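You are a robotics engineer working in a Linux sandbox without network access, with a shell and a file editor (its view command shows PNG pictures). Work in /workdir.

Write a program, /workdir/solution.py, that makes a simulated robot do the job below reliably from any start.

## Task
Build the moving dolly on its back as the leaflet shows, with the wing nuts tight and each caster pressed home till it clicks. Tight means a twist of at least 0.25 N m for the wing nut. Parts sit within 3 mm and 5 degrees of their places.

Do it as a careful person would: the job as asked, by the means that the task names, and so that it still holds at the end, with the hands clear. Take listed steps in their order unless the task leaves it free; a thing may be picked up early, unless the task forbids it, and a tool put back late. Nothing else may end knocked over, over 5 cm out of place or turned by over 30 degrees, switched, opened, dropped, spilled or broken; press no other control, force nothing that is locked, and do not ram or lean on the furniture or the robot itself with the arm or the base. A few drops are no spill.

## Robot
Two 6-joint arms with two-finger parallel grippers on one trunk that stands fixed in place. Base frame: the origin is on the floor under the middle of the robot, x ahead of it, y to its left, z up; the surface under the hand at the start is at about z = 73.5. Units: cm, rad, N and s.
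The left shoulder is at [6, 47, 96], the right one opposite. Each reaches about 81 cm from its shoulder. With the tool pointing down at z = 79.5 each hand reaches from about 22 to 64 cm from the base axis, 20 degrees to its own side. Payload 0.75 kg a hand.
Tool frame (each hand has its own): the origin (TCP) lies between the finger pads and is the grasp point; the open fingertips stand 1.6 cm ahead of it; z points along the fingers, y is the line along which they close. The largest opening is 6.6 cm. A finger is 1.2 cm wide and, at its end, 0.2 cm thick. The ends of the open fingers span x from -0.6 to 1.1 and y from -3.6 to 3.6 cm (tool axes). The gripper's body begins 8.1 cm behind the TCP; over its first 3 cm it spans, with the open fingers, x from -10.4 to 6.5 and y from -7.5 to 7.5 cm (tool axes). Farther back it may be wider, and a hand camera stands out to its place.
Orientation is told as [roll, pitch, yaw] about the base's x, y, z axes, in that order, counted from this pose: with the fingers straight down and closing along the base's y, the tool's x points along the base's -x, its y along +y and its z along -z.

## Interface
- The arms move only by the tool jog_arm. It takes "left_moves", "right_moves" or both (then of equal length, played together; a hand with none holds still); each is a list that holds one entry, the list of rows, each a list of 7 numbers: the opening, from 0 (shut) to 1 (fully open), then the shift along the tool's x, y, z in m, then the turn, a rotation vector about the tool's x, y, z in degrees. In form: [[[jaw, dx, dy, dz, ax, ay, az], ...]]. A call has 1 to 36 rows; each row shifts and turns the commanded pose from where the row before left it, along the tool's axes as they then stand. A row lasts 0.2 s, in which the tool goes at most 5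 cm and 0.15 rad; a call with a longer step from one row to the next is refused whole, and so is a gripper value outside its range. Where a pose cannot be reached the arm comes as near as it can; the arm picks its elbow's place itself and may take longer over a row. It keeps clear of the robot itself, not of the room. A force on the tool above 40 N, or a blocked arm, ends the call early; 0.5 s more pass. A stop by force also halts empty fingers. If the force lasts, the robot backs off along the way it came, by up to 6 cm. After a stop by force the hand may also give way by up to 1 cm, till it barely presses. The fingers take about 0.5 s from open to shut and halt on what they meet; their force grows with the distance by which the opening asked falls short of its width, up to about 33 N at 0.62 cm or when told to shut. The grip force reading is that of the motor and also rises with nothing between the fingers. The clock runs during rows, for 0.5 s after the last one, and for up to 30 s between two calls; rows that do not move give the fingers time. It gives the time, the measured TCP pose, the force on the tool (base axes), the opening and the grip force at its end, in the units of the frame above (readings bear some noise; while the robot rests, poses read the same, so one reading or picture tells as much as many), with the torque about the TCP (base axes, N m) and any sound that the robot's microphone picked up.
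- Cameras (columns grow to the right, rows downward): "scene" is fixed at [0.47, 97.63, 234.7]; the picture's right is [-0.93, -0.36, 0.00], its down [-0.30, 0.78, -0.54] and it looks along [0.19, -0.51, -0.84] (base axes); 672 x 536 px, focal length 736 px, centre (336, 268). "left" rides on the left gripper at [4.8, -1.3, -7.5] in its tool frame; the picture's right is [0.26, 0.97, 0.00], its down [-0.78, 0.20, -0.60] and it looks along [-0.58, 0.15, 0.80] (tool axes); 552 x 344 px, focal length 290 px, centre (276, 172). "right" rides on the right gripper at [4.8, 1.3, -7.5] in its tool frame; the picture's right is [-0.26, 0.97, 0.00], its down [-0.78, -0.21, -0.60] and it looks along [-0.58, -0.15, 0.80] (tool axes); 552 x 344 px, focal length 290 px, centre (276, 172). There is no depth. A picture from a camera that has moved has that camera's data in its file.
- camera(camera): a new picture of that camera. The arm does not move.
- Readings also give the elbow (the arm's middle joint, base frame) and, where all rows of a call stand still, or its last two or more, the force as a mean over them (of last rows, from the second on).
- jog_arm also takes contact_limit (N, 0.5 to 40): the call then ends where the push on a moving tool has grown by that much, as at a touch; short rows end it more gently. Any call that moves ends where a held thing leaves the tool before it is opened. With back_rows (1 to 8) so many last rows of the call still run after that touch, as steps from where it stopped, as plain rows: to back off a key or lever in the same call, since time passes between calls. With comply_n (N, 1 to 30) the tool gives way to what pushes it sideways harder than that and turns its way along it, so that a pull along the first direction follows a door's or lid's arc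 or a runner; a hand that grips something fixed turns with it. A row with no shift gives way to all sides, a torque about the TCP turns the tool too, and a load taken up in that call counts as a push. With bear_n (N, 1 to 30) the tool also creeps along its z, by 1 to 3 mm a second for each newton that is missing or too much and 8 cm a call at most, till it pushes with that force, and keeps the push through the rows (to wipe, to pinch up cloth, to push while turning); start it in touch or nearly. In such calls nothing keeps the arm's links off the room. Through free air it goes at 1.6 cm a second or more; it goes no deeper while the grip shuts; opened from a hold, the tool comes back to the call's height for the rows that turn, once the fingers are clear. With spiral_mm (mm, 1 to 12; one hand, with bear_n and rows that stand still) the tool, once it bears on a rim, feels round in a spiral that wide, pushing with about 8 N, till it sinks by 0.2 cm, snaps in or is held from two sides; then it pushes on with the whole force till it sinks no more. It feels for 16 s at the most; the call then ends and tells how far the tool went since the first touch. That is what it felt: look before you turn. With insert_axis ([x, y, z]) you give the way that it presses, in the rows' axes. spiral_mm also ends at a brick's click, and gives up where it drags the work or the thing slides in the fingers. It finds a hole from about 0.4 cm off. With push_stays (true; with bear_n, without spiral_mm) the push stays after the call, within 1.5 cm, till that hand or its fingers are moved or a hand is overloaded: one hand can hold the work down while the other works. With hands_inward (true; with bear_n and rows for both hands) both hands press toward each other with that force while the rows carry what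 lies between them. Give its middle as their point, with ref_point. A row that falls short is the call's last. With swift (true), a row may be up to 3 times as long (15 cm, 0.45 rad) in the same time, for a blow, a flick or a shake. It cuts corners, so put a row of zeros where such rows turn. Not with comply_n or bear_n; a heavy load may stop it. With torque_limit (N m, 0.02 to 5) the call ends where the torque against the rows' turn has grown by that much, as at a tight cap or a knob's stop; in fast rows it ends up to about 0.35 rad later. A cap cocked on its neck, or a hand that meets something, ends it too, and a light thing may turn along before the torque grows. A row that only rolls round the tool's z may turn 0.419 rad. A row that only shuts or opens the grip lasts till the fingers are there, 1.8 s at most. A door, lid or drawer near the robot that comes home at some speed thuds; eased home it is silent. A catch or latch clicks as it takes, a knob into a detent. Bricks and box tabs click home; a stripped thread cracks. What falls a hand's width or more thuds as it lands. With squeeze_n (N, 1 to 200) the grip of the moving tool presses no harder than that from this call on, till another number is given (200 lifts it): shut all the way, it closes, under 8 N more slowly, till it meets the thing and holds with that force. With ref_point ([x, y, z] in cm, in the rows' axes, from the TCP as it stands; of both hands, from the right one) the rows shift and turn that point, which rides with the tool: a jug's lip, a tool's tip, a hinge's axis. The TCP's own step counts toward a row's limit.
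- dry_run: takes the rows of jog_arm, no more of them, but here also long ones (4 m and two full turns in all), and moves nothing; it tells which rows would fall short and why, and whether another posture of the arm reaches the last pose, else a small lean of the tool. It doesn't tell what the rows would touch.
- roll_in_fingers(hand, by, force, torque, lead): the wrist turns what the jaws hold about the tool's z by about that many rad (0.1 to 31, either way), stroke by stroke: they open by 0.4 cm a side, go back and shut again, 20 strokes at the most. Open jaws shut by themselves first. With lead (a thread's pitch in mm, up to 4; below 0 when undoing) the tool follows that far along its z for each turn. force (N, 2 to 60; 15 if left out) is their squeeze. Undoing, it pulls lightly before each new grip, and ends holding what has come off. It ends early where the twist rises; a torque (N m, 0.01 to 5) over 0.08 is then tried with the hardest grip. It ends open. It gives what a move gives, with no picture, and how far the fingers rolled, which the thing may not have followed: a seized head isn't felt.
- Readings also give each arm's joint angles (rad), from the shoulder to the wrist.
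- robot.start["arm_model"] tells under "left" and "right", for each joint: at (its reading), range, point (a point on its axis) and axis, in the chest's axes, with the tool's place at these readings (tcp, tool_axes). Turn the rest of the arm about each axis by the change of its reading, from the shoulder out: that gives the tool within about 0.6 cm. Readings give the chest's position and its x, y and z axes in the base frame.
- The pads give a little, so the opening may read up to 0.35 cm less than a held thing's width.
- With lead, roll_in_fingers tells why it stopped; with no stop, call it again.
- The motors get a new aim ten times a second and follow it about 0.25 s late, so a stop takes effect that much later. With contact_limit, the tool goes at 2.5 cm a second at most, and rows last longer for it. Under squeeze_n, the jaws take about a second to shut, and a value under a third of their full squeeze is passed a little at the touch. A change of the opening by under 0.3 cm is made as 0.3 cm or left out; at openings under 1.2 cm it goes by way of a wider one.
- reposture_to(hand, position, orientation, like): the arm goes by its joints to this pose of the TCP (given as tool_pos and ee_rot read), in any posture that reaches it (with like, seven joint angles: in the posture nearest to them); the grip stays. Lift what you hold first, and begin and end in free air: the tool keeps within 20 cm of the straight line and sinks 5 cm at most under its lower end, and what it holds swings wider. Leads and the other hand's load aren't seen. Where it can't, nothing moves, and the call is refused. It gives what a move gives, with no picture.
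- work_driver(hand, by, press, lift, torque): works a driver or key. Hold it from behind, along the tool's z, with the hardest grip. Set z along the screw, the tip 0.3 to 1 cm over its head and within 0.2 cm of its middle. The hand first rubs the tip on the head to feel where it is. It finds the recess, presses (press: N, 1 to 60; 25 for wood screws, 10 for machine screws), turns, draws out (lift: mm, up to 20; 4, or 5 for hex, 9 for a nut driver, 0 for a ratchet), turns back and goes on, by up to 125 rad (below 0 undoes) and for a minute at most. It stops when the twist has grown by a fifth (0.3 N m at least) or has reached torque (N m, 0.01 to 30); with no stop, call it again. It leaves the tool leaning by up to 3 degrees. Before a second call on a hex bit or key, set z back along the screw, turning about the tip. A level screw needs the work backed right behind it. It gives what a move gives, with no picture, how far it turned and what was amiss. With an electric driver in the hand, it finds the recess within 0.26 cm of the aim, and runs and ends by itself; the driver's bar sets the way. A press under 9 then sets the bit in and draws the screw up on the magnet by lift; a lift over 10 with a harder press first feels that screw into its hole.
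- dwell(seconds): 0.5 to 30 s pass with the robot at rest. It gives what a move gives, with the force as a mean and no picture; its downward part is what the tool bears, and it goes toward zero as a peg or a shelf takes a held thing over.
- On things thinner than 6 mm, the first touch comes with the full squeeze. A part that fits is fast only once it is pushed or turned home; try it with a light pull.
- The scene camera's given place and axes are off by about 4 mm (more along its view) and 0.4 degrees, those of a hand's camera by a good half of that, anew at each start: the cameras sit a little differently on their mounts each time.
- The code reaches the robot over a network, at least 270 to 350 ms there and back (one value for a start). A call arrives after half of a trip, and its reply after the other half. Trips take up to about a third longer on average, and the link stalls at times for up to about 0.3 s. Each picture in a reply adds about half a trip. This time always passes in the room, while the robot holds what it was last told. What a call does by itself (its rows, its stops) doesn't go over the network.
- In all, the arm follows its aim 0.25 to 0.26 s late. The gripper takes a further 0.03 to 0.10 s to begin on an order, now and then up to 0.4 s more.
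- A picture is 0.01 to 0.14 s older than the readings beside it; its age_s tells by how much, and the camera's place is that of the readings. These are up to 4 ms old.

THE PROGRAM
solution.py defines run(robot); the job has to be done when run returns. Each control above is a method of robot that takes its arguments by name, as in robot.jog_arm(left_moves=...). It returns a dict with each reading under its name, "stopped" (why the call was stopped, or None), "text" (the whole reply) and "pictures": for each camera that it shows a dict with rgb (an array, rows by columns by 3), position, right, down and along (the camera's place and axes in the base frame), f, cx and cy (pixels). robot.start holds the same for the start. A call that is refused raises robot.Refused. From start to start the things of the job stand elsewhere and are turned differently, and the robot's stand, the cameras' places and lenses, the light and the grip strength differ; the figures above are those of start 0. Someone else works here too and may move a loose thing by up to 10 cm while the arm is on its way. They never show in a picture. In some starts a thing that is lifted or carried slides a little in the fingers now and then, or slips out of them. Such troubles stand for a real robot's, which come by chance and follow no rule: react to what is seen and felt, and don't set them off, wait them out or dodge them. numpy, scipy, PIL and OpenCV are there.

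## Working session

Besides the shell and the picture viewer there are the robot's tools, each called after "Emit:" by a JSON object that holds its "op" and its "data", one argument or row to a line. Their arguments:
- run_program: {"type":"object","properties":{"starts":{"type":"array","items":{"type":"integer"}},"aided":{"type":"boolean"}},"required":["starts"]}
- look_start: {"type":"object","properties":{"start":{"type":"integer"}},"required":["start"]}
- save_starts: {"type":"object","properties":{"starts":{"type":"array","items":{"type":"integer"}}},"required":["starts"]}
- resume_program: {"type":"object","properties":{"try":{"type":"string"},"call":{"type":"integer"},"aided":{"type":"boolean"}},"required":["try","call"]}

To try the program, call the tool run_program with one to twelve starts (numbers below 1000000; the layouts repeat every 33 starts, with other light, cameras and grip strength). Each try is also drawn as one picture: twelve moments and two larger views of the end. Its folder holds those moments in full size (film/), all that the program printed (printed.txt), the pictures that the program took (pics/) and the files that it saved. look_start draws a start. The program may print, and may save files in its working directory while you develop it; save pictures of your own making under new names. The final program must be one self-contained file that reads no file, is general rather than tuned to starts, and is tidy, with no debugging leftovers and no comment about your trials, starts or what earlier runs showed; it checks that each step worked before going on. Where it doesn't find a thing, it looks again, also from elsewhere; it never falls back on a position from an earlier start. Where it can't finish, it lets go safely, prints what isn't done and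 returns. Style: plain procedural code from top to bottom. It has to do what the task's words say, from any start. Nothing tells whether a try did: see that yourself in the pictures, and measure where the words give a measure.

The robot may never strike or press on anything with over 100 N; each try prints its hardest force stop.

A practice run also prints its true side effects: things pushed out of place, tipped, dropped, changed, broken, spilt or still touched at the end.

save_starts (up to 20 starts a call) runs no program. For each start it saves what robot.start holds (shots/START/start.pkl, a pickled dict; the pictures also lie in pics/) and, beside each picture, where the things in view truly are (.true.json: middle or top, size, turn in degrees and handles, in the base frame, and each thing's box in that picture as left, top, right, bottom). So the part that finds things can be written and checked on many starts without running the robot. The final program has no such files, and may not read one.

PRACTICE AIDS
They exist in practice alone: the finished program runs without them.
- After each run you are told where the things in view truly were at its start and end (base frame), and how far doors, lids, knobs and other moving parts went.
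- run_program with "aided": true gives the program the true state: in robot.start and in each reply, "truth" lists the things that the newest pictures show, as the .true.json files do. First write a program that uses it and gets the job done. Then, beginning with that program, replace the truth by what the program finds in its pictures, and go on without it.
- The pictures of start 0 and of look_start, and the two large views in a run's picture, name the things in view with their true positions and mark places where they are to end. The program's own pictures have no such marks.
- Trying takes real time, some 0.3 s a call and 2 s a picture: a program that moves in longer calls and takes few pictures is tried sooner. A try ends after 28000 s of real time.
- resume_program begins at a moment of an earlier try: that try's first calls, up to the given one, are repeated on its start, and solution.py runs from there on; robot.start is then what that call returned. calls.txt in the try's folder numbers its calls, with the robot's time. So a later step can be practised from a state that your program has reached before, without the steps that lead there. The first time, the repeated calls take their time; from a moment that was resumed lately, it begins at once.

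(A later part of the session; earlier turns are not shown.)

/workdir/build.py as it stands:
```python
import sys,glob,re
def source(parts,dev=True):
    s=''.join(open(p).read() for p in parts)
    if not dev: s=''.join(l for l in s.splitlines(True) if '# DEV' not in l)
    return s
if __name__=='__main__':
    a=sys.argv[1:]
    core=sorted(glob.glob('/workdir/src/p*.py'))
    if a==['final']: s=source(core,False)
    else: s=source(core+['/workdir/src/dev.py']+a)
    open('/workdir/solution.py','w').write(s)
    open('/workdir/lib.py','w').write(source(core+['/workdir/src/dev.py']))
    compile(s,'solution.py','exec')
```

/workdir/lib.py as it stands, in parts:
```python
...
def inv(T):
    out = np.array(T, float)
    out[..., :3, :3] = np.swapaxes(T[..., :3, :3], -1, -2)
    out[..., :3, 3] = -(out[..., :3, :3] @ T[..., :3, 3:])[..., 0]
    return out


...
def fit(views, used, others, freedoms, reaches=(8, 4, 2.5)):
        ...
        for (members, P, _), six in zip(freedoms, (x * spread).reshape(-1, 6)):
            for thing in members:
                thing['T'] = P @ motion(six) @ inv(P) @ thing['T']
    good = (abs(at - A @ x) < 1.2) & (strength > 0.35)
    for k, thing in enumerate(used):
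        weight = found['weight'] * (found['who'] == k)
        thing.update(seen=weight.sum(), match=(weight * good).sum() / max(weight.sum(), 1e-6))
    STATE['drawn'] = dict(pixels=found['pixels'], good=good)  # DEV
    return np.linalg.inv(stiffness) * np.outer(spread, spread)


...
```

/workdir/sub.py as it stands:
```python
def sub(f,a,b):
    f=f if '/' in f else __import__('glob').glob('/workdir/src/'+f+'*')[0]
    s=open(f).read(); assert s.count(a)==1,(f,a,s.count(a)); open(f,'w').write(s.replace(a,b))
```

```bash
cd /workdir && cat src/p8_skills.py src/xlib.py src/x6.py
```

```text
# ---------------------------------------------------------------- taking, carrying and seating parts

SQUEEZE = dict(spine=200, rail=200, nut=200, ring=15, caster=200)
# How far over its seat a part first meets what it goes on, and the points of it that have to line up.
ENTRY = dict(spine=PEG_TOP - DECK_TOP, rail=STUD_TOP - DECK_TOP, nut=STUD_TOP - DECK_TOP - RAIL_TOP, ring=BOSS_TOP - RAIL_TOP,
             caster=STEM)
MATING = dict(spine=(0, 0, -0.8), rail=(0, 0, 0), nut=(0, 0, 0), ring=(0, 0, -0.7), caster=(0, 0, -STEM))
MATCH = dict(deck=0.65, stand=0.55, spine=0.6, rail=0.55, nut=0.5, ring=0.55, caster=0.55)


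def matches(thing):
    return thing['match'] > MATCH[thing['kind']] and thing['seen'] > 8


def refit(thing, view, slack):
    """Fits a loose thing anew, from near where it was."""
    tilt = 0.08 if thing['kind'] == 'caster' else 0.01
    spread = [slack, slack, 0.06 + tilt, tilt, tilt, slack / max(RADIUS[thing['kind']], 3) * 1.5]
    trial = dict(thing)
    fit([view], [trial], without(placed(), thing), [([trial], level_at(thing['T']), spread)], (int(40 * slack) + 6, 8, 4, 2.5))
    trace_view('refit', view, trial)  # DEV
    trace('moved', six_of(inv(thing['T']) @ trial['T']))  # DEV
    if matches(trial):
        thing['T'] = trial['T']
    return matches(trial)


def refit_grip(hand, view, slack=1.0):
    """Fits how the part lies in the fingers."""
    thing = held_by(hand)
    trial = dict(thing, T=view['tool'] @ thing['grip'])
    spread = slack * np.array([0.2, 0.12, 0.15, 0.03, 0.08, 0.03])
    fit([view], [trial], without(placed(), thing), [([trial], view['tool'] @ shift(*PINCH), spread)], (int(24 * slack), 8, 4, 2.5))
    trace_view('grip', view, trial)  # DEV
    trace('slid', six_of(TO_PINCH @ inv(view['tool']) @ trial['T'] @ inv(thing['grip']) @ shift(*PINCH)).round(3).tolist())  # DEV
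    if matches(trial):
        thing.update(grip=inv(view['tool']) @ trial['T'], T=trial['T'])
    return matches(trial)


def refit_assembly(view, slack=0.3):
    level_assembly()
    before, parts = STATE['deck']['T'], [t for t in assembly() if t['kind'] in ('deck', 'spine', 'rail', 'ring')]
    trials = [dict(t) for t in parts]
    pivot = shift(*view['tool'][:2, 3], TABLE_Z + 3)
    fit([view], trials, without(placed(), *parts), [(trials, pivot, [slack, slack, 0.1, 0.003, 0.003, slack / 25])],
        (int(40 * slack) + 6, 8, 4, 2.5))
    seen = sum(t['seen'] for t in trials)
    good = seen > 20 and sum(t['seen'] * t['match'] for t in trials) > 0.55 * seen
    trace_view('assembly', view, *trials)  # DEV
    trace('deck moved', six_of(inv(before) @ trials[0]['T']).round(3).tolist())  # DEV
    if good:
        move_assembly(trials[0]['T'])
    return good


def holds(hand):
    """Whether the fingers still hold their part; if not, it counts as lost."""
    thing, arm = held_by(hand), STATE[hand]
    if thing and not (arm['grasp'] > 5 and abs(arm['width'] - WIDTH[thing['kind']] + 0.1) < 0.55):
        trace('LOST', thing['kind'])  # DEV
        thing['held'] = None
    return held_by(hand) is not None


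def take(thing, hand, g, alike):
    kind = thing['kind']
    grasp, opening = alike @ GRASPS[kind]['T'][g], GRASPS[kind]['opening'][g]
    take_turn(hand)
    if not travel(hand, thing['T'] @ grasp @ shift(z=-BACK_OFF), FULL_OPEN):
        return False
    if not refit(thing, look(hand), 0.6):
        return False
    glide(hand, thing['T'] @ grasp @ shift(z=-2.6), opening=opening)
    if not refit(thing, look(hand), 0.2):
        return False
    nudge(hand, thing['T'] @ grasp @ shift(z=-1.3))
    settle(hand, thing['T'] @ grasp @ shift(z=-1.3), across=0.2, height=0.6, tries=2)
    nudge(hand, thing['T'] @ grasp)
    settle(hand, thing['T'] @ grasp, across=0.15, height=0.17, tries=3)
    work_jaws(hand, 0, squeeze_n=SQUEEZE[kind])
    thing.update(held=hand, grip=inv(tool_of(hand)) @ thing['T'])
    glide(hand, shift(z=BACK_OFF) @ tool_of(hand))
    return holds(hand) and refit_grip(hand, look(hand))


def let_go(hand, opening):
    held_by(hand)['held'] = None
    work_jaws(hand, min(opening, FULL_OPEN), squeeze_n=200)
    glide(hand, tool_of(hand) @ shift(z=-BACK_OFF))


def set_down(hand, places):
    thing = held_by(hand)
    kind = thing['kind']
    tools = places @ inv(thing['grip'])
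    T = tools[pose_costs(room_for(), hand, tools, min(WIDTH[kind] + 0.8, FULL_OPEN)).argmin()]
    travel(hand, shift(z=3) @ T)
    glide(hand, shift(z=1) @ T)
    nudge(hand, shift(z=0.1) @ T)
    if tool_of(hand)[2, 3] > T[2, 3] + 0.25:
        nudge(hand, T)
    thing['T'] = shift(*thing['T'][:2, 3] - (T @ thing['grip'])[:2, 3]) @ T @ thing['grip']
    let_go(hand, WIDTH[kind] + 1.2)
    return refit(thing, look(hand), 0.4)


def off_seat(thing, seat):
    return six_of(inv(STATE['deck']['T'] @ seat) @ thing['T'])


def over_seat(thing, seat, height):
    """The tool's pose that has the held part so high over its seat, and the point of the tool that has to be there."""
    return shift(z=height) @ STATE['deck']['T'] @ seat @ inv(thing['grip']), apply(thing['grip'], MATING[thing['kind']])


def line_up(hand, seat):
    """Brings the held part just over its seat. Returns the seat, turned as the part is to sit in it."""
    thing = held_by(hand)
    kind = thing['kind']
    seats = seat @ ALIKE_IN_SEAT[kind]
    tools = STATE['deck']['T'] @ seats @ inv(thing['grip'])
    costs = pose_costs(room_for(), hand, tools, min(WIDTH[kind] + 0.8, FULL_OPEN))
    if kind == 'nut':
        costs += 3 * abs(joints_for(hand, tools)[:, 5] - 2.3 * SIDE[hand])
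    trace('seat costs', costs.round(1))  # DEV
    seat = seats[costs.argmin()]
    travel(hand, over_seat(thing, seat, ENTRY[kind] + 3)[0])
    for height, slack in ((1.5, 0.5), (0.7, 0.15)):
        view = look(hand)
        refit_grip(hand, view, slack * 2)
        refit_assembly(view, slack)
        T, point = over_seat(thing, seat, ENTRY[kind] + height)
        if height > 1 or np.linalg.norm(six_of(inv(T) @ tool_of(hand))[3:] * [1, 1, 1.5]) > 0.02:
            glide(hand, T, 0.7)
        else:
            nudge(hand, T, point)
    for height in (0.5, 0.35, 0.25):
        if np.hypot(*(apply(tool_of(hand), point) - apply(T, point))[:2]) > 0.07:
            nudge(hand, over_seat(thing, seat, ENTRY[kind] + height)[0], point)
    return seat


def pressing(hand):
    """How hard the tool presses down beyond what friction reads as."""
    return STATE[hand]['force'][2] + load_of(hand) - 3.0


def feel_round(hand, force):
    down = tool_of(hand)[:3, :3].T @ [0, 0, -1]
    return send(hand, np.zeros((3, 6)), bear_n=force, spiral_mm=5, insert_axis=down.tolist())


def lower_in(hand, seat):
    """Lowers the held part onto its pins, feeling for them where it rests on their ends. Returns how high it stays."""
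    thing = held_by(hand)
    entry = ENTRY[thing['kind']]
    nudge(hand, *over_seat(thing, seat, entry - 0.45), 0.2, touching=True)
    felt = False
    for _ in range(10):
        height = off_seat(thing, seat)[2]
        trace('lower', off_seat(thing, seat).round(3).tolist(), round(pressing(hand), 1))  # DEV
        if height < 0.2 or not holds(hand):
            break
        if pressing(hand) > 3.5 and height > entry - 0.45:
            if felt:
                break
            felt = feel_round(hand, 8)
        elif pressing(hand) > 7:
            break
        else:
            shove(hand, np.array([0, 0, -min(height, 0.35 if height > entry - 0.5 else 0.9)]), 0.3, touching=True)
    return off_seat(thing, seat)[2]


def start_nut(hand, seat):
    """Sets the held nut on its stud and gives it the first turn."""
    nut = held_by(hand)
    nudge(hand, *over_seat(nut, seat, ENTRY['nut'] - 0.15), 0.15, touching=True)
    for _ in range(4):
        trace('lower', off_seat(nut, seat).round(3).tolist(), round(pressing(hand), 1))  # DEV
        if pressing(hand) > 2.5:
            break
        shove(hand, np.array([0, 0, -0.2]), 0.1, touching=True)
    roll(hand, min(PI + 0.6, 2.9 + SIDE[hand] * STATE[hand]['q'][5]), 0.25, touching=True)
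    trace('started', off_seat(nut, seat).round(3).tolist(), round(pressing(hand), 1))  # DEV
    nut['held'] = None
    work_jaws(hand, WRENCH_WIDE)


WRENCH_WIDE, WRENCH_NARROW, WRENCH_LEAD, WRENCH_SLACK = 5.8, 2.7, 1.0, 0.75


def sight_nut(hand, nut, seat):
    """Finds how high a nut stands on its stud and how its wings are turned."""
    view, trials = look(hand), []
    if not refit_assembly(view, 0.3):
        refit_assembly(view, 1.0)
    stud, height = STATE['deck']['T'] @ seat, off_seat(nut, seat)[2].clip(0, 0.8)
    for turn in (0, 1, -1, 2, -2, 3):
        trial = dict(nut, T=shift(*stud[:2, 3], stud[2, 3] + height) @ rz(yaw_of(nut['T']) + turn * PI / 6))
        fit([view], [trial], without(placed(), nut), [([trial], trial['T'], [0.05, 0.05, 0.15, 0.01, 0.01, 0.2])], (14, 6, 3, 2.5))
        trials.append(trial)
        if trial['match'] > 0.7:
            break
    best = max(trials, key=lambda t: t['match'])
    trace_view('nut', view, best)  # DEV
    trace('nut', off_seat(best, seat).round(3).tolist(), len(trials))  # DEV
    if matches(best):
        nut['T'] = best['T']
    return matches(best)


def ease(hand):
    """Takes the strain out of the joints, so that the arm has no reason to creep."""
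    arm = STATE[hand]
    shove(hand, order_for(hand, arm['q'], 0)[:3, 3] - arm['order'][:3, 3], 1.0)


def roll_to_wings(hand, nut, lead):
    """The roll, from the wrist's open end, that puts the fingers so far short of pushing the wings."""
    now = -SIDE[hand] * STATE[hand]['q'][5]
    wings = yaw_of(inv(tool_of(hand)) @ nut['T'])
    return (now + wings + WRENCH_LEAD - lead + 2.9) % PI - 2.9 - now


def begin(robot):
    STATE.update(robot=Counted(robot), things=[])
    for hand in SIDE:
        STATE[hand] = dict(errors=np.zeros(15), opening=FULL_OPEN, parked=False)
    take_reading(robot.start)
    for hand in SIDE:
        arm = STATE[hand]
        arm.update(way=felt_way(hand), order=order_for(hand, arm['q'], felt_way(hand)), mount=find_mount(hand, robot.start['pictures'][hand]))
    th = truth_things(robot.start['truth'])
    STATE.update(things=th, deck=[t for t in th if t['kind'] == 'deck'][0])
    STATE['leaflet'] = flat_at(STATE['deck']['T'][0, 3] + 18, STATE['deck']['T'][1, 3] + 2, 0)
    sights = []
    for hand in ('right', 'left'):
        calibrate(hand, sights)
    trace('deck', STATE['deck']['T'][:3, 3], np.degrees(yaw_of(STATE['deck']['T'])))
    trace_state('calibrated')


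def bring(kind, seat):
    loose = [t for t in STATE['things'] if t['kind'] == kind and t['seat'] is None]
    for leg in range(5):
        ways = ways_on(room_for(), kind, seat)
        plans = [best_grasp(t, ways) for t in loose]
        k = np.argmin([p[0] for p in plans])
        (cost, hand, g, alike), thing = plans[k], loose[k]
        h = list(SIDE).index(hand)
        trace('PLAN', kind, thing['T'][:3, 3], hand, g, round(cost, 1), 'lean %.0f' % np.degrees(PI - lean_of(thing['T'] @ alike @ GRASPS[kind]['T'][g])))
        if not take(thing, hand, g, alike):
            trace('take failed')
            if not thing['held']:
                continue
        if ways['straight'][h, g] <= ways['onward'][h, g]:
            return hand, thing, line_up(hand, seat)
        set_down(hand, ways['places'][ways['by_place'][h, :, g].argmin()] @ ALIKE[kind])
        loose = [thing]


def where(tag, thing, seat):
    trace(tag, off_seat(thing, seat).round(3).tolist())


def truth_near(hand, thing):
    r = STATE['robot'].camera(camera=hand)
    trace('      truth', [(t['name'][-4:], t['centre'], t['yaw'], t['tilt']) for t in r['truth'] if KIND_OF.get(t['name']) == thing['kind'] and np.linalg.norm(np.array(t['centre'][:2]) - thing['T'][:2, 3]) < 3 or t['name'] == 'dolly deck'])


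def centre_over(hand, seat):
    T = tool_of(hand)
    stud = (STATE['deck']['T'] @ seat)[:3, 3]
    return shift(*stud[:2], stud[2] + 1.35 + 1.59) @ rz(yaw_of(T @ DOWN)) @ DOWN


def wrench(hand, nut, seat):
    for stroke in range(24):
        if stroke % 3 == 0 or off_seat(nut, seat)[2] < 0.25:
            sight_nut(hand, nut, seat)
            truth_near(hand, nut)
            if np.linalg.norm((tool_of(hand) - centre_over(hand, seat))[:3, 3]) > 0.25:
                settle(hand, centre_over(hand, seat), across=0.15, height=0.2, tries=2)
                ease(hand)
        roll(hand, roll_to_wings(hand, nut, WRENCH_SLACK), opening=WRENCH_WIDE)
        slow = off_seat(nut, seat)[2] < 0.17
        q = STATE[hand]['q'][5]
        r = roll(hand, min(PI + WRENCH_SLACK, 2.95 + SIDE[hand] * q), 0.115 if slow else 0.4, opening=WRENCH_NARROW, torque_limit=0.15, touching=True)
        nut['T'] = shift(*nut['T'][:2, 3], nut['T'][2, 3] - 0.055) @ rz(yaw_of(tool_of(hand) @ rz(-WRENCH_LEAD)))
        trace('turned', round(STATE[hand]['q'][5] - q, 3))
        if r['stopped']:
            trace_state('snug')
            for k in range(14):
                roll(hand, 0.04, touching=True)
                trace('q', round(STATE[hand]['q'][5] - q, 3))
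                if k % 3 == 0:
                    truth_near(hand, nut)
                if abs(STATE[hand]['torque'][2]) > 0.65:
                    break
            sight_nut(hand, nut, seat)
            truth_near(hand, nut)
            break
    roll(hand, -0.3, touching=True)
    work_jaws(hand, WRENCH_WIDE)
    glide(hand, shift(z=3) @ tool_of(hand))


def run(robot):
    try:
        begin(robot)
        for kind in ('spine', 'rail', 'nut', 'ring', 'caster'):
            for n, seat in enumerate(seats_of(kind)[:1 if kind == 'nut' else 2]):
                hand, thing, seat = bring(kind, seat)
                trace_state('%s%d lined' % (kind, n))
                if kind == 'nut':
                    start_nut(hand, seat)
                    trace_state('nut%d on' % n)
                    wrench(hand, thing, seat)
                else:
                    lower_in(hand, seat)
                    if kind == 'caster':
                        trace_state('caster%d in' % n)
                        refit_grip(hand, look(hand))
                        truth_near(hand, thing)
                        for k in range(8):
                            shove(hand, np.array([0, 0, -0.4]), 0.2, touching=True)
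                            where('press', thing, seat)
                            if pressing(hand) > 27:
                                break
                        refit_grip(hand, look(hand))
                        truth_near(hand, thing)
                        glide(hand, tool_of(hand))
                    let_go(hand, WIDTH[kind] + 1.0)
                    thing['T'] = STATE['deck']['T'] @ seat
                    view = look(hand)
                    refit_assembly(view)
                    refit(thing, view, 0.3)
                    truth_near(hand, thing)
                where('RESULT', thing, seat)
                thing.update(seat=seat)
                trace_state('%s%d' % (kind, n))
    finally:
        trace_save()
```

```bash
cd /workdir && cat src/dev.py mock.py sub.py mont.py truth.py; cat plot.py | head -50
```

```text
import pickle, os, time
LOG = dict(lines=[], views=[], n=0)
np.set_printoptions(precision=2, suppress=True, linewidth=200)


def trace(*words):
    LOG['lines'].append(' '.join(str(w) for w in words))
    if LOG.get('echo'):
        print(LOG['lines'][-1])


def trace_reply(hand, reply, q, felt):
    arm = STATE[hand]
    off = tool_of(hand)[:3, 3] - tool_at(hand, q)[:3, 3]
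    extra = [l.split('; the commanded')[0] for l in reply['text'].split('\n') if not l.startswith(('time', 'left_', 'right_', 'chest', 'left joints', 'right joints'))]
    LOG.setdefault('raw', []).append(dict(hand=hand, expected=q, q=arm['q'], F=arm['force'], M=arm['torque'], way=arm['way'], felt=felt, held=(held_by(hand) or {}).get('kind'), t=reply['time'], stopped=reply['stopped']))
    f = lambda v, n=2: '[' + ' '.join('%.*f' % (n, x) for x in v) + ']'
    trace('  ', hand[0] + '%.0f' % reply['time'], f(tool_of(hand)[:3, 3]), 'off' + f(off), 'w%.2f/%.0f' % (arm['width'], arm['grasp']), 'F' + f(arm['force'], 0), 'Mz%.2f' % arm['torque'][2], f(felt[1:3], 1), ' | '.join(extra))


def trace_view(tag, view, *things):
    LOG['n'] += 1
    im = cv2.resize(view['rgb'], None, fx=1.5, fy=1.5, interpolation=cv2.INTER_CUBIC)
    d = STATE.pop('drawn', None)
    if d:
        for p, g in zip(d['pixels'], d['good']):
            cv2.circle(im, tuple(np.round(((p + .5) * 1.5 - .5) * 16).astype(int)), 14, (0, 255, 0) if g else (255, 0, 255), -1, cv2.LINE_AA, 4)
    words = ' '.join('%s %.2f/%.0f' % (t['kind'], t.get('match', 0), t.get('seen', 0)) for t in things)
    cv2.putText(im, '%d %s' % (LOG['n'], tag), (4, 18), 0, 0.6, (255, 255, 0), 2)
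    trace('view', LOG['n'], tag, words)
    if not LOG.get('nosave'):
        cv2.imwrite('f%03d.jpg' % LOG['n'], im[..., ::-1], [cv2.IMWRITE_JPEG_QUALITY, 88])
        LOG['views'].append(dict(n=LOG['n'], tag=tag, view={k: v for k, v in view.items() if k not in ('rgb', 'image')},
                                 png=cv2.imencode('.png', view['rgb'])[1], things=[dict(t) for t in STATE['things']], used=[dict(t) for t in things]))


def trace_save():
    open('trace.txt', 'w').write('\n'.join(LOG['lines']) + '\n')
    pickle.dump(dict(views=LOG['views'], states=LOG.get('states'), raw=LOG.get('raw')), open('trace.pkl', 'wb'))


def trace_state(tag):
    LOG.setdefault('states', {})[tag] = pickle.dumps({k: v for k, v in STATE.items() if k not in ('robot', 'drawn')})
    trace('STATE', tag, 'call', LOG.get('calls'))


class Counted:
    def __init__(self, robot):
        self.robot = robot

    def __getattr__(self, name):
        item = getattr(self.robot, name)
        if name in ('start', 'Refused'):
            return item

        def call(**kw):
            reply = item(**kw)
            LOG['calls'] = LOG.get('calls', 0) + 1
            return reply
        return call


def resume(robot, run, tag):
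    STATE.update(pickle.loads(pickle.load(open('/workdir/runs/%s/trace.pkl' % run, 'rb'))['states'][tag]), robot=Counted(robot))
    take_reading(robot.start)
    for hand in SIDE:
        STATE[hand].update(way=felt_way(hand), order=order_for(hand, STATE[hand]['q'], felt_way(hand)))


KIND_OF = {'dolly deck': 'deck', 'dolly spine': 'spine', 'dolly rail': 'rail', 'wing nut': 'nut', 'bumper ring': 'ring', 'stem caster': 'caster', 'caster stand': 'stand'}


def truth_things(truth):
    out = []
    for t in truth:
        kind = KIND_OF[t['name']]
        yaw = np.radians(t['yaw'])
        T = flat_at(*t['centre'][:2], yaw) @ shift(z={'spine': 0.8, 'ring': 0.7}.get(kind, 0))
        if kind == 'caster':
            T = shift(*t['centre']) @ rz(yaw) @ rx(np.radians(t['tilt'])) @ shift(-1.05, 0, -1.7)
        if not any(o['kind'] == kind and apart(o['T'], T) < 1 for o in out):
            out.append(new_thing(kind, T))
    return out
"""A crude stand-in for the robot: perfect joints, ray-cast pictures, things stick to shut fingers."""
import sys,runpy,pickle,os
import numpy as np, cv2
import lib as L
from scipy.spatial.transform import Rotation
from truth import things
class Robot:
    class Refused(Exception): pass
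    def __init__(s,start):
        s.start=pickle.load(open(f'/workdir/shots/{start}/start.pkl','rb')); s.start['truth']=things(start)
        s.things=L.truth_things(things(start)); s.t=0; s.calls=0; s.pics=0
        s.T={h:L.frame(Rotation.from_euler('xyz',s.start[h+'_ee_rot']).as_matrix(),s.start[h+'_tool_pos'])@L.DOWN for h in L.SIDE}
        s.w={h:6.6 for h in L.SIDE}; s.C=dict(s.T); s.scene=dict(s.start['pictures']['scene'])
        s.start['pictures']={h:s.camera(h)['pictures'][h] for h in s.start['pictures']}
    def reply(s):
        r=dict(time=s.t,stopped=None,text='')
        for h in L.SIDE:
            r.update({h+'_tool_pos':s.T[h][:3,3].round(2).tolist(),h+'_ee_rot':Rotation.from_matrix((s.T[h]@L.DOWN)[:3,:3]).as_euler('xyz').round(3).tolist(),h+'_width':s.w[h],h+'_force':[0,0,0],h+'_wrist_torque':[0,0,0],h+'_grasp_force':0})
        return r
    def jog_arm(s,left_moves=None,right_moves=None,**kw):
        s.calls+=1
        for h,m in (('left',left_moves),('right',right_moves)):
            if not m: continue
            assert 1<=len(m[0])<=36
            for row in m[0]:
                six=np.r_[np.array(row[1:4])*100,np.radians(row[4:])]
                assert 0<=row[0]<=1 and np.linalg.norm(six[:3])<=5 and (np.linalg.norm(six[3:])<=.15 or (abs(six[:5]).max()<1e-9 and abs(six[5])<=.419)),row
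                s.C[h]=s.C[h]@L.motion(six); s.t+=.2; qc=L.inverse(h,s.C[h]); s.T[h]=L.forward(h,L.inverse(h,s.T[h]).clip(qc-L.PLAY*1.2,qc+L.PLAY*1.2))
                held=[t for t in s.things if t['held']==h]
                if held and row[0]*6.6>L.WIDTH[held[0]['kind']]: held[0]['held']=None; held=[]
                if not held and row[0]*6.6<s.w[h]:
                    for t in s.things:
                        if t['kind'] in L.WIDTH and row[0]*6.6<L.WIDTH[t['kind']]<s.w[h] and L.depth_in(t['kind'],L.apply(L.inv(t['T'])@s.T[h],[(.3,y*L.WIDTH[t['kind']],1.14) for y in (-.4,.4)])).min()>-.1:
                            t.update(held=h,grip=L.inv(s.T[h])@t['T']); held=[t]; break
                s.w[h]=L.WIDTH[held[0]['kind']]-.1 if held else row[0]*6.6
                for t in held: t['T']=s.T[h]@t['grip']
        s.t+=.8
        return s.reply()
    def camera(s,camera):
        s.pics+=1
        if camera=='scene': p=dict(s.scene); shape=(536,672); extra=[]
        else:
            T=s.T[camera]@L.told_mount(camera); shape=(344,552); extra=L.fingers_at(s.T[camera],s.w[camera])
            p=dict(position=T[:3,3],right=T[:3,0],down=T[:3,1],along=T[:3,2],f=290.3,cx=276,cy=172)
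        p['rgb']=np.zeros(shape+(3,),np.uint8); v=L.view_of(p)
        px=np.stack(np.meshgrid(np.arange(shape[1]),np.arange(shape[0])),-1).reshape(-1,2)
        d,stuff,face,_=L.cast(v['T'][:3,3],L.rays_of(v,px),s.things+extra)
        t=L.TINT[stuff]; face[stuff==0]=[0,0,1]
        g=t[:,0]-(t[:,1]-t[:,2])/3+np.log(.7+.3*face[:,2].clip(0)+.1*face[:,0])
        im=185*np.exp(np.c_[g+t[:,1],g,g-t[:,2]]).reshape(shape+(3,))
        p['rgb']=(cv2.GaussianBlur(im,(0,0),.6)+np.random.normal(0,1.5,im.shape)).clip(0,255).astype(np.uint8)
        return dict(pictures={camera:p})
if __name__=='__main__':
    os.makedirs('/tmp/mock',exist_ok=True); os.system('rm -f /tmp/mock/*'); os.chdir('/tmp/mock')
    r=Robot(int(sys.argv[1])); runpy.run_path('/workdir/solution.py')['run'](r); print('calls',r.calls,'pics',r.pics,'time',r.t)
def sub(f,a,b):
    f=f if '/' in f else __import__('glob').glob('/workdir/src/'+f+'*')[0]
    s=open(f).read(); assert s.count(a)==1,(f,a,s.count(a)); open(f,'w').write(s.replace(a,b))
import sys,glob
from PIL import Image, ImageDraw
def mont(files,out,cols=3,scale=1.0,crop=None):
    ims=[Image.open(f).convert('RGB') for f in files]
    if crop: ims=[i.crop(crop) for i in ims]
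    ims=[i.resize((int(i.width*scale),int(i.height*scale)),Image.LANCZOS) for i in ims]
    w=max(i.width for i in ims);h=max(i.height for i in ims)
    W=Image.new('RGB',(w*cols,h*((len(ims)+cols-1)//cols)))
    for k,i in enumerate(ims):
        ImageDraw.Draw(i).text((3,3),files[k].split('/')[-1],fill=(255,255,0))
        W.paste(i,((k%cols)*w,(k//cols)*h))
    W.save(out)
if __name__=='__main__':
    mont(sys.argv[4:],sys.argv[1],int(sys.argv[2]),float(sys.argv[3]))
import json,pickle
def things(s):
    T={}
    for c in ['scene','left','right']:
        for t in json.load(open(f'/workdir/shots/{s}/pics/000_{c}.true.json'))['things']:
            T[(t['name'],tuple(t['centre']))]=t
    return [T[k] for k in sorted(T)]
import cv2,numpy as np
COL=[(200,60,30),(30,30,220),(30,160,30),(160,30,160),(0,150,200),(90,90,90)]
def panel(title,series,w=330,h=260,line=False):
    im=np.full((h,w,3),255,np.uint8)
    X=np.concatenate([np.ravel(s[0]) for s in series]); Y=np.concatenate([np.ravel(s[1]) for s in series])
    x0,x1,y0,y1=X.min(),X.max()+1e-9,Y.min(),Y.max()+1e-9
    f=lambda x,y:(int(38+(x-x0)/(x1-x0)*(w-46)),int(h-20-(y-y0)/(y1-y0)*(h-40)))
    if x0<0<x1: cv2.line(im,f(0,y0),f(0,y1),(200,200,200))
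    if y0<0<y1: cv2.line(im,f(x0,0),f(x1,0),(200,200,200))
    for k,(x,y) in enumerate(series):
        P=[f(a,b) for a,b in zip(x,y)]
        for p in P: cv2.circle(im,p,2,COL[k%6],-1)
        if line: cv2.polylines(im,[np.array(P)],False,COL[k%6])
    for t,p in ((title,(40,13)),('%.3g'%y1,(0,26)),('%.3g'%y0,(0,h-20)),('%.3g'%x0,(36,h-4)),('%.3g'%x1,(w-45,h-4))): cv2.putText(im,t,p,0,.42,(0,0,0))
    return im
def save(name,panels,cols):
    while len(panels)%cols: panels.append(np.full_like(panels[0],255))
    cv2.imwrite(name,np.vstack([np.hstack(panels[i:i+cols]) for i in range(0,len(panels),cols)]))
```

View /workdir/start0/pics/000_scene.png

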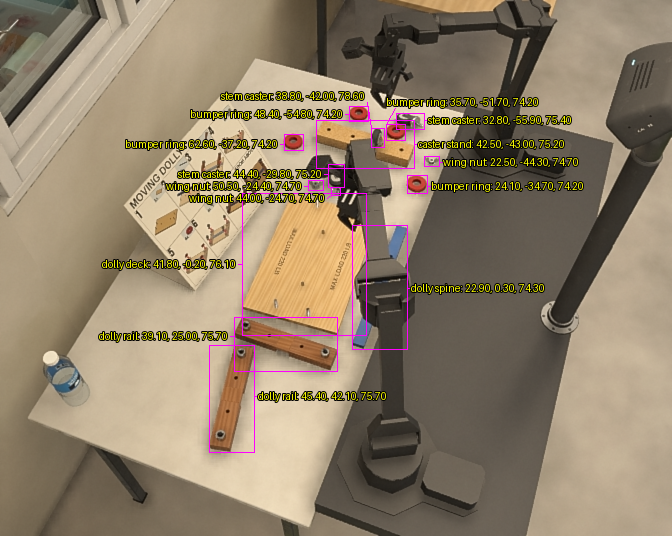

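```bash
cd /workdir && python - <<'E'
from sub import sub
sub('./mock.py',"h+'_grasp_force':0}","h+'_grasp_force':30*any(t['held']==h for t in s.things)}")
sub('./mock.py',"        return dict(pictures={camera:p})","        return dict(pictures={camera:p},truth=[])")
E
python build.py src/xlib.py src/x6.py && time timeout 550 python mock.py 12 2>&1 | tail -15; grep -v '^  ' /tmp/mock/trace.txt | grep -v '^view\|^errors\|^nudged\|^travel' | head -80
```

```text
    sight_nut(hand, nut, seat)
    ~~~~~~~~~^^^^^^^^^^^^^^^^^
  File "/workdir/solution.py", line 1239, in sight_nut
    refit_assembly(view, 1.0)
    ~~~~~~~~~~~~~~^^^^^^^^^^^
  File "/workdir/solution.py", line 1092, in refit_assembly
    trace('deck moved', six_of(inv(before) @ trials[0]['T']).round(3).tolist())  # DEV
                        ~~~~~~^^^^^^^^^^^^^^^^^^^^^^^^^^^^^^
  File "/workdir/solution.py", line 77, in six_of
    return np.concatenate([T[..., :3, 3], Rotation.from_matrix(T[..., :3, :3]).as_rotvec()], axis=-1)
                                          ~~~~~~~~~~~~~~~~~~~~^^^^^^^^^^^^^^^^
  File "scipy/spatial/transform/_rotation.pyx", line 1143, in scipy.spatial.transform._rotation.Rotation.from_matrix
ValueError: Non-positive determinant (left-handed or null coordinate frame) in rotation matrix 0: [[ 0. -0. -0.]
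 [-0.  0.  0.]
 [-0.  0.  1.]].
mount left [np.float64(1.0), np.float64(0.99)]
mount right [np.float64(0.99), np.float64(0.99)]
deck [47.52  4.7  73.5 ] -85.01929408845082
STATE calibrated call 34
PLAN spine [29.7  5.8 74.3] left 2 0.8 lean 10
moved [ 0.03  0.02 -0.02 -0.    0.   -0.  ]
moved [ 0. -0. -0.  0.  0.  0.]
slid [-0.007, 0.005, -0.007, -0.001, -0.001, 0.0]
seat costs [inf 0.7]
slid [0.008, -0.0, -0.004, -0.002, -0.0, -0.0]
deck moved [-0.023, 0.002, 0.003, -0.0, 0.0, 0.001]
slid [0.002, -0.0, -0.0, -0.0, 0.0, -0.0]
deck moved [-0.001, 0.005, 0.006, -0.0, 0.0, -0.0]
STATE spine0 lined call 51
lower [-0.127, -0.126, 1.021, 0.008, -0.002, 0.003] -1.2
lower [-0.16, -0.154, 0.712, 0.007, -0.001, 0.003] -1.2
lower [-0.206, -0.192, 0.083, 0.005, 0.001, 0.003] -1.2
deck moved [0.002, 0.002, 0.006, 0.0, -0.0, -0.0]
moved [-0.2  -0.2   0.03  0.   -0.    0.  ]
RESULT [-0.199, -0.197, 0.029, 0.001, -0.002, 0.003]
STATE spine0 call 58
PLAN rail [45.4 34.5 73.5] left 0 5.9 lean 0
moved [-0.    0.03 -0.02 -0.   -0.   -0.  ]
moved [-0. -0.  0.  0.  0. -0.]
slid [0.025, -0.003, -0.01, 0.0, -0.001, 0.001]
moved [-0.01  0.06  0.05  0.    0.   -0.  ]
PLAN rail [29.53 -2.06 73.55] right 0 0.4 lean 0
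moved [ 0.01 -0.08  0.02 -0.    0.    0.  ]
moved [ 0.    0.    0.02  0.    0.   -0.  ]
slid [0.03, 0.006, -0.028, 0.001, 0.001, 0.0]
seat costs [1.1 0.5]
slid [-0.002, 0.001, 0.003, -0.001, -0.0, 0.0]
deck moved [-0.01, 0.023, -0.014, -0.0, -0.0, 0.001]
slid [0.001, 0.0, -0.001, 0.0, 0.0, 0.0]
deck moved [0.011, 0.001, 0.003, -0.0, 0.0, -0.001]
STATE rail0 lined call 88
lower [-0.011, -0.002, 2.952, -0.004, -0.002, 0.0] -0.7
lower [-0.011, 0.008, 2.602, -0.004, -0.002, 0.0] -0.7
lower [-0.019, 0.019, 1.702, -0.004, -0.002, -0.001] -0.7
lower [-0.029, 0.03, 0.802, -0.004, -0.002, -0.001] -0.7
lower [-0.038, 0.04, 0.003, -0.004, -0.002, -0.001] -0.7
deck moved [0.006, 0.021, 0.003, -0.001, 0.0, -0.002]
moved [-0.03  0.01 -0.01 -0.   -0.   -0.  ]
RESULT [-0.028, -0.004, -0.004, -0.002, -0.001, 0.001]
STATE rail0 call 97
PLAN rail [46.4 44.4 73.5] left 0 0.7 lean 0
moved [ 0.01 -0.03 -0.02 -0.   -0.   -0.  ]
moved [-0. -0. -0. -0.  0.  0.]
slid [0.018, -0.004, -0.017, 0.001, -0.0, 0.0]
seat costs [0.4 0.3]
slid [0.005, -0.001, -0.003, 0.0, 0.0, -0.0]
deck moved [0.04, -0.031, 0.006, 0.0, -0.0, 0.003]
slid [0.0, -0.0, 0.001, -0.0, -0.0, 0.0]
deck moved [0.002, 0.007, 0.001, -0.0, 0.0, 0.0]
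STATE rail1 lined call 114
lower [0.005, -0.004, 2.975, 0.001, -0.002, -0.001] -0.7
lower [-0.058, -0.076, 2.684, -0.001, 0.0, -0.001] -0.7
lower [-0.134, -0.181, 1.873, -0.004, 0.002, -0.001] -0.7
lower [-0.123, -0.172, 0.973, -0.004, 0.002, -0.001] -0.7
lower [-0.122, -0.162, 0.073, -0.004, 0.002, -0.001] -0.7
deck moved [-0.007, 0.001, 0.002, -0.0, -0.0, 0.0]
moved [-0.11 -0.19  0.04 -0.    0.   -0.  ]
RESULT [-0.12, -0.196, 0.038, -0.005, 0.001, -0.002]
STATE rail1 call 123
PLAN nut [ 55.7 -20.5  73.5] right 0 1.9 lean 0
moved [ 0.01 -0.01 -0.   -0.   -0.    0.  ]
moved [-0.  0. -0. -0. -0. -0.]
slid [-0.008, -0.006, 0.003, 0.001, 0.0, 0.001]
seat costs [ 5.5  4.8  4.2  3.2  2.5  1.7  2.7  4.6  inf 19.  17.  16.3 15.1 14.3 13.8 13.  12.  11.3 10.4  9.6  8.9  8.1  7.1  6.3]
slid [0.007, 0.003, -0.016, 0.0, -0.001, -0.0]
deck moved [-0.025, -0.019, 0.007, 0.0, -0.0, -0.003]
slid [0.001, -0.0, -0.001, -0.0, 0.0, -0.0]
deck moved [0.009, 0.002, 0.022, 0.001, -0.0, -0.0]
STATE nut0 lined call 139
lower [-0.002, -0.003, 0.594, 0.002, 0.002, 0.001] -2.9
lower [-0.002, -0.003, 0.394, 0.002, 0.002, 0.001] -2.9
lower [-0.0, -0.013, 0.194, 0.002, 0.002, 0.001] -2.9
lower [-0.001, -0.013, -0.006, 0.002, 0.002, 0.001] -2.9
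started [-0.035, 0.114, -0.204, 0.001, -0.019, 2.549] -2.9
STATE nut0 on call 146
real	0m16.921s
user	0m27.906s
sys	0m1.865s
```

```bash
cd /workdir && python - <<'E'
from sub import sub
sub('p1','''def inv(T):
    out = np.array(T, float)
    out[..., :3, :3] = np.swapaxes(T[..., :3, :3], -1, -2)
    out[..., :3, 3] = -(out[..., :3, :3] @ T[..., :3, 3:])[..., 0]
    return out


''','')
sub('p1','from scipy.optimize','from numpy.linalg import inv\nfrom scipy.optimize')
E
sed -i 's/np\.linalg\.inv(/inv(/g' src/p*.py
python build.py src/xlib.py src/x6.py && time timeout 550 python mock.py 12 2>&1 | tail -15; grep -v '^  ' /tmp/mock/trace.txt | grep -v '^view\|^errors\|^nudged\|^travel\|^slid\|^deck m\|^moved' | tail -n +40 | cut -c1-150 | head -90
```

```text
calls 233 pics 133 time 622.9999999999956
lower [-0.017, 0.016, 0.195, 0.001, 0.002, 0.001] -2.9
lower [-0.015, 0.006, -0.005, 0.001, 0.002, 0.001] -2.9
started [-0.063, 0.132, -0.204, 0.007, -0.021, 2.549] -2.9
STATE nut0 on call 144
nut [-0.028, 0.062, -0.278, -0.004, -0.002, 2.555] 1
turned 3.886
nut [-0.057, 0.081, -0.241, -0.005, 0.001, 2.547] 1
turned 3.886
nut [-0.056, 0.081, -0.242, -0.005, 0.001, 2.542] 1
turned 3.886
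nut [-0.051, 0.082, -0.238, -0.005, 0.002, 2.538] 1
turned 3.886
nut [-0.057, 0.081, -0.239, -0.004, 0.001, 2.542] 1
turned 3.886
nut [-0.052, 0.081, -0.238, -0.005, 0.001, 2.537] 1
turned 3.885
nut [-0.057, 0.084, -0.229, -0.006, 0.001, 2.55] 1
turned 3.885
nut [-0.055, 0.078, -0.239, -0.005, 0.001, 2.543] 1
turned 3.885
nut [-0.052, 0.082, -0.239, -0.005, 0.002, 2.538] 1
turned 3.885
nut [-0.059, 0.083, -0.231, -0.006, 0.001, 2.549] 1
turned 3.885
nut [-0.055, 0.081, -0.243, -0.005, 0.001, 2.543] 1
turned 3.885
nut [-0.052, 0.082, -0.238, -0.005, 0.002, 2.539] 1
turned 3.885
nut [-0.05, 0.079, -0.237, -0.004, 0.001, 2.535] 1
turned 3.885
nut [-0.059, 0.083, -0.232, -0.006, 0.001, 2.55] 1
turned 3.885
nut [-0.056, 0.079, -0.24, -0.005, 0.001, 2.543] 1
turned 3.885
nut [-0.052, 0.082, -0.239, -0.004, 0.001, 2.539] 1
turned 3.886
nut [-0.052, 0.08, -0.238, -0.004, 0.001, 2.536] 1
turned 3.885
nut [-0.059, 0.082, -0.237, -0.005, 0.001, 2.551] 1
turned 3.886
nut [-0.057, 0.081, -0.24, -0.005, 0.001, 2.546] 1
turned 3.885
nut [-0.054, 0.08, -0.243, -0.005, 0.001, 2.54] 1
turned 3.885
nut [-0.053, 0.08, -0.235, -0.004, 0.002, 2.536] 1
turned 3.885
nut [-0.057, 0.082, -0.231, -0.006, 0.001, 2.551] 1
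turned 3.886
nut [-0.056, 0.08, -0.241, -0.005, 0.001, 2.546] 1
turned 3.885
nut [-0.053, 0.082, -0.24, -0.005, 0.002, 2.541] 1
turned 3.885
RESULT [-0.053, 0.082, -0.295, -0.001, 0.0, 2.54]
STATE nut0 call 245
PLAN ring [ 56.6 -29.2  74.2] right 8 1.6 lean 20
seat costs [1.1 1.4 3.8 inf inf inf inf inf inf inf inf inf inf inf inf inf inf inf inf inf 2.6 1.  0.7 0.7]
STATE ring0 lined call 259
lower [-0.056, 0.013, 1.078, -0.01, -0.009, 0.006] -2.7
lower [-0.109, 0.079, 0.848, -0.007, -0.007, 0.006] -2.7
lower [-0.189, 0.162, 0.179, -0.003, -0.004, 0.006] -2.7
RESULT [-0.267, 0.221, 0.038, 0.001, 0.0, 0.0]
STATE ring0 call 266
PLAN ring [ 41.5 -30.5  74.2] right 0 0.5 lean 0
seat costs [0.2 0.2 0.2 0.2 0.2 0.2 0.2 0.2 0.1 0.1 0.4 2.  inf 1.  0.3 0.2 0.2 0.2 0.2 0.1 0.1 0.1 0.1 0.1]
STATE ring1 lined call 282
lower [-0.073, 0.021, 0.893, -0.005, -0.009, -0.003] -2.7
lower [-0.248, 0.036, 0.122, -0.004, -0.004, -0.003] -2.7
RESULT [-0.256, 0.056, 0.038, -0.001, 0.0, 0.0]
STATE ring1 call 288
PLAN caster [ 41.2  -19.42  75.22] right 12 3.6 lean 42
seat costs [inf inf inf inf inf inf inf inf inf inf 3.8 2.  2.3 4.  inf 4.4 2.4 1.9 2.1 inf inf inf inf inf]
STATE caster0 lined call 303
lower [0.038, -0.048, 2.335, -0.002, -0.0, 0.007] -1.8
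lower [0.056, -0.033, 1.435, -0.002, -0.0, 0.007] -1.8
lower [0.067, -0.03, 0.535, -0.002, -0.0, 0.007] -1.8
lower [0.075, -0.018, 0.005, -0.002, -0.0, 0.007] -1.8
STATE caster0 in call 307
press [0.09, -0.021, -0.396, -0.003, -0.001, 0.007]
press [0.1, -0.018, -0.806, -0.003, -0.001, 0.007]
press [0.111, -0.006, -1.217, -0.003, -0.002, 0.007]
press [0.129, 0.008, -1.637, -0.003, -0.002, 0.007]
press [0.159, 0.028, -2.058, -0.002, -0.003, 0.007]
press [0.192, 0.042, -2.5, -0.002, -0.004, 0.007]
press [0.23, 0.075, -2.942, -0.001, -0.004, 0.006]
press [0.273, 0.095, -3.384, 0.0, -0.006, 0.007]
RESULT [-0.009, 0.005, 0.015, -0.001, 0.001, 0.0]
STATE caster0 call 324
PLAN caster [ 51.96 -27.25  75.22] right 132 5.9 lean 42
seat costs [inf inf inf inf inf inf inf 2.3 1.9 1.9 3.5 inf inf inf inf inf inf 2.3 1.9 1.9 1.9 2.2 3.2 inf]
STATE caster1 lined call 341
real	0m39.242s
user	1m2.672s
sys	0m4.274s
```

Emit:
{"op": "run_program", "data": {
  "starts": [12,3],
  "aided": true
}}

```text
start 12: the program ran to its end; ended at 759 s after 389 calls; force stops 1, the hardest at 43 N; side effects: none; picture: runs/016_start12/film.png
truly, at the start (base frame, cm): dolly deck middle [47.5, 4.7, 76.1], turned -85.0 degrees; dolly spine middle [29.7, 5.8, 74.3], turned -92.0 degrees; dolly rail middle [45.4, 34.5, 75.7], turned -84.0 degrees; dolly rail middle [46.4, 44.4, 75.7], turned 84.0 degrees; bumper ring middle [32.9, -30.0, 74.2], turned -95.0 degrees; bumper ring middle [41.5, -30.5, 74.2], turned -94.0 degrees; bumper ring middle [56.6, -29.2, 74.2], turned 180.0 degrees; bumper ring middle [73.2, -36.8, 74.2], turned 93.0 degrees; wing nut middle [26.4, -18.8, 74.7], turned -98.0 degrees; stem caster middle [53.6, -46.8, 75.1], turned 80.0 degrees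; wing nut middle [66.0, -29.1, 74.7], turned 41.0 degrees; stem caster middle [35.7, -48.2, 75.1], turned -87.0 degrees; wing nut middle [55.7, -20.5, 74.7], turned -37.0 degrees; stem caster middle [42.1, -21.2, 75.1], turned -5.0 degrees; wing nut middle [73.7, -29.1, 74.7], turned 58.0 degrees; stem caster middle [50.4, -28.5, 75.1], turned -83.0 degrees
truly, at the end (base frame, cm): dolly deck middle [47.7, 4.9, 76.1], turned -85.0 degrees; dolly spine middle [47.7, 4.9, 76.1], turned 95.0 degrees; dolly rail middle [58.3, -3.0, 78.8], turned -27.0 degrees; dolly rail middle [46.1, 21.4, 77.5], turned -84.0 degrees; bumper ring middle [32.9, -30.0, 74.2], turned -95.0 degrees; bumper ring middle [40.1, -13.3, 76.0], turned -138.0 degrees; bumper ring middle [61.3, -11.3, 76.0], turned -99.0 degrees; bumper ring middle [73.2, -36.8, 74.2], turned 93.0 degrees; wing nut middle [26.4, -18.8, 74.7], turned -98.0 degrees; stem caster middle [53.6, -46.8, 75.1], turned 80.0 degrees; wing nut middle [66.0, -29.1, 74.7], turned 41.0 degrees; stem caster middle [35.7, -48.2, 75.1], turned -87.0 degrees; wing nut middle [52.8, -9.1, 76.0], turned -144.0 degrees; stem caster middle [60.2, -11.6, 79.6], turned 170.0 degrees; wing nut middle [73.7, -29.1, 74.7], turned 58.0 degrees; stem caster middle [33.7, -8.9, 75.9], turned -149.0 degrees

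start 3: the program crashed; ended at 417 s after 209 calls; force stops 0; side effects: none; picture: runs/016_start3/film.png
truly, at the start (base frame, cm): dolly deck middle [47.0, 3.0, 76.1], turned -90.0 degrees; dolly spine middle [28.0, 5.4, 74.3], turned -85.0 degrees; dolly rail middle [47.2, 30.4, 75.7], turned 98.0 degrees; dolly rail middle [53.8, 50.1, 75.7], turned -132.0 degrees; bumper ring middle [60.9, -49.6, 74.2], turned -67.0 degrees; bumper ring middle [42.9, -28.9, 74.2], turned -96.0 degrees; bumper ring middle [51.8, -29.2, 74.2], turned -90.0 degrees; bumper ring middle [63.2, -24.6, 74.2], turned -29.0 degrees; wing nut middle [28.8, -22.1, 74.7], turned 13.0 degrees; stem caster middle [29.9, -47.4, 75.1], turned 169.0 degrees; stem caster middle [41.2, -44.4, 75.2], turned -129.0 degrees; wing nut middle [54.2, -48.0, 74.7], turned -93.0 degrees; stem caster middle [52.6, -20.5, 75.1], turned 27.0 degrees; wing nut middle [72.3, -33.9, 74.7], turned 62.0 degrees; stem caster middle [58.6, -37.0, 78.6], turned 90.0 degrees; caster stand middle [47.5, -38.0, 75.2], turned -90.0 degrees
truly, at the end (base frame, cm): dolly deck middle [46.9, 3.0, 76.1], turned -90.0 degrees; dolly spine middle [46.9, 3.0, 76.1], turned 90.0 degrees; dolly rail middle [47.1, 19.5, 77.5], turned -90.0 degrees; dolly rail middle [46.8, -13.7, 77.5], turned 90.0 degrees; bumper ring middle [60.9, -49.6, 74.2], turned -67.0 degrees; bumper ring middle [42.9, -28.9, 74.2], turned -96.0 degrees; bumper ring middle [52.1, -29.7, 74.2], turned -92.0 degrees; bumper ring middle [63.2, -24.6, 74.2], turned -29.0 degrees; wing nut middle [28.8, -22.1, 74.7], turned 13.0 degrees; stem caster middle [29.9, -47.4, 75.1], turned 169.0 degrees; wing nut middle [36.2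, -26.4, 74.7], turned -129.0 degrees; stem caster middle [41.2, -44.4, 75.2], turned -129.0 degrees; wing nut middle [51.1, -13.7, 79.3], turned 77.0 degrees; stem caster middle [52.6, -20.5, 75.1], turned 27.0 degrees; wing nut middle [72.3, -33.9, 74.7], turned 62.0 degrees; stem caster middle [58.6, -37.0, 78.6], turned 90.0 degrees
Traceback (most recent call last):
  File "solution.py", line 1435, in run
    hand, thing, seat = bring(kind, seat)
    ^^^^^^^^^^^^^^^^^
TypeError: cannot unpack non-iterable NoneType object
```

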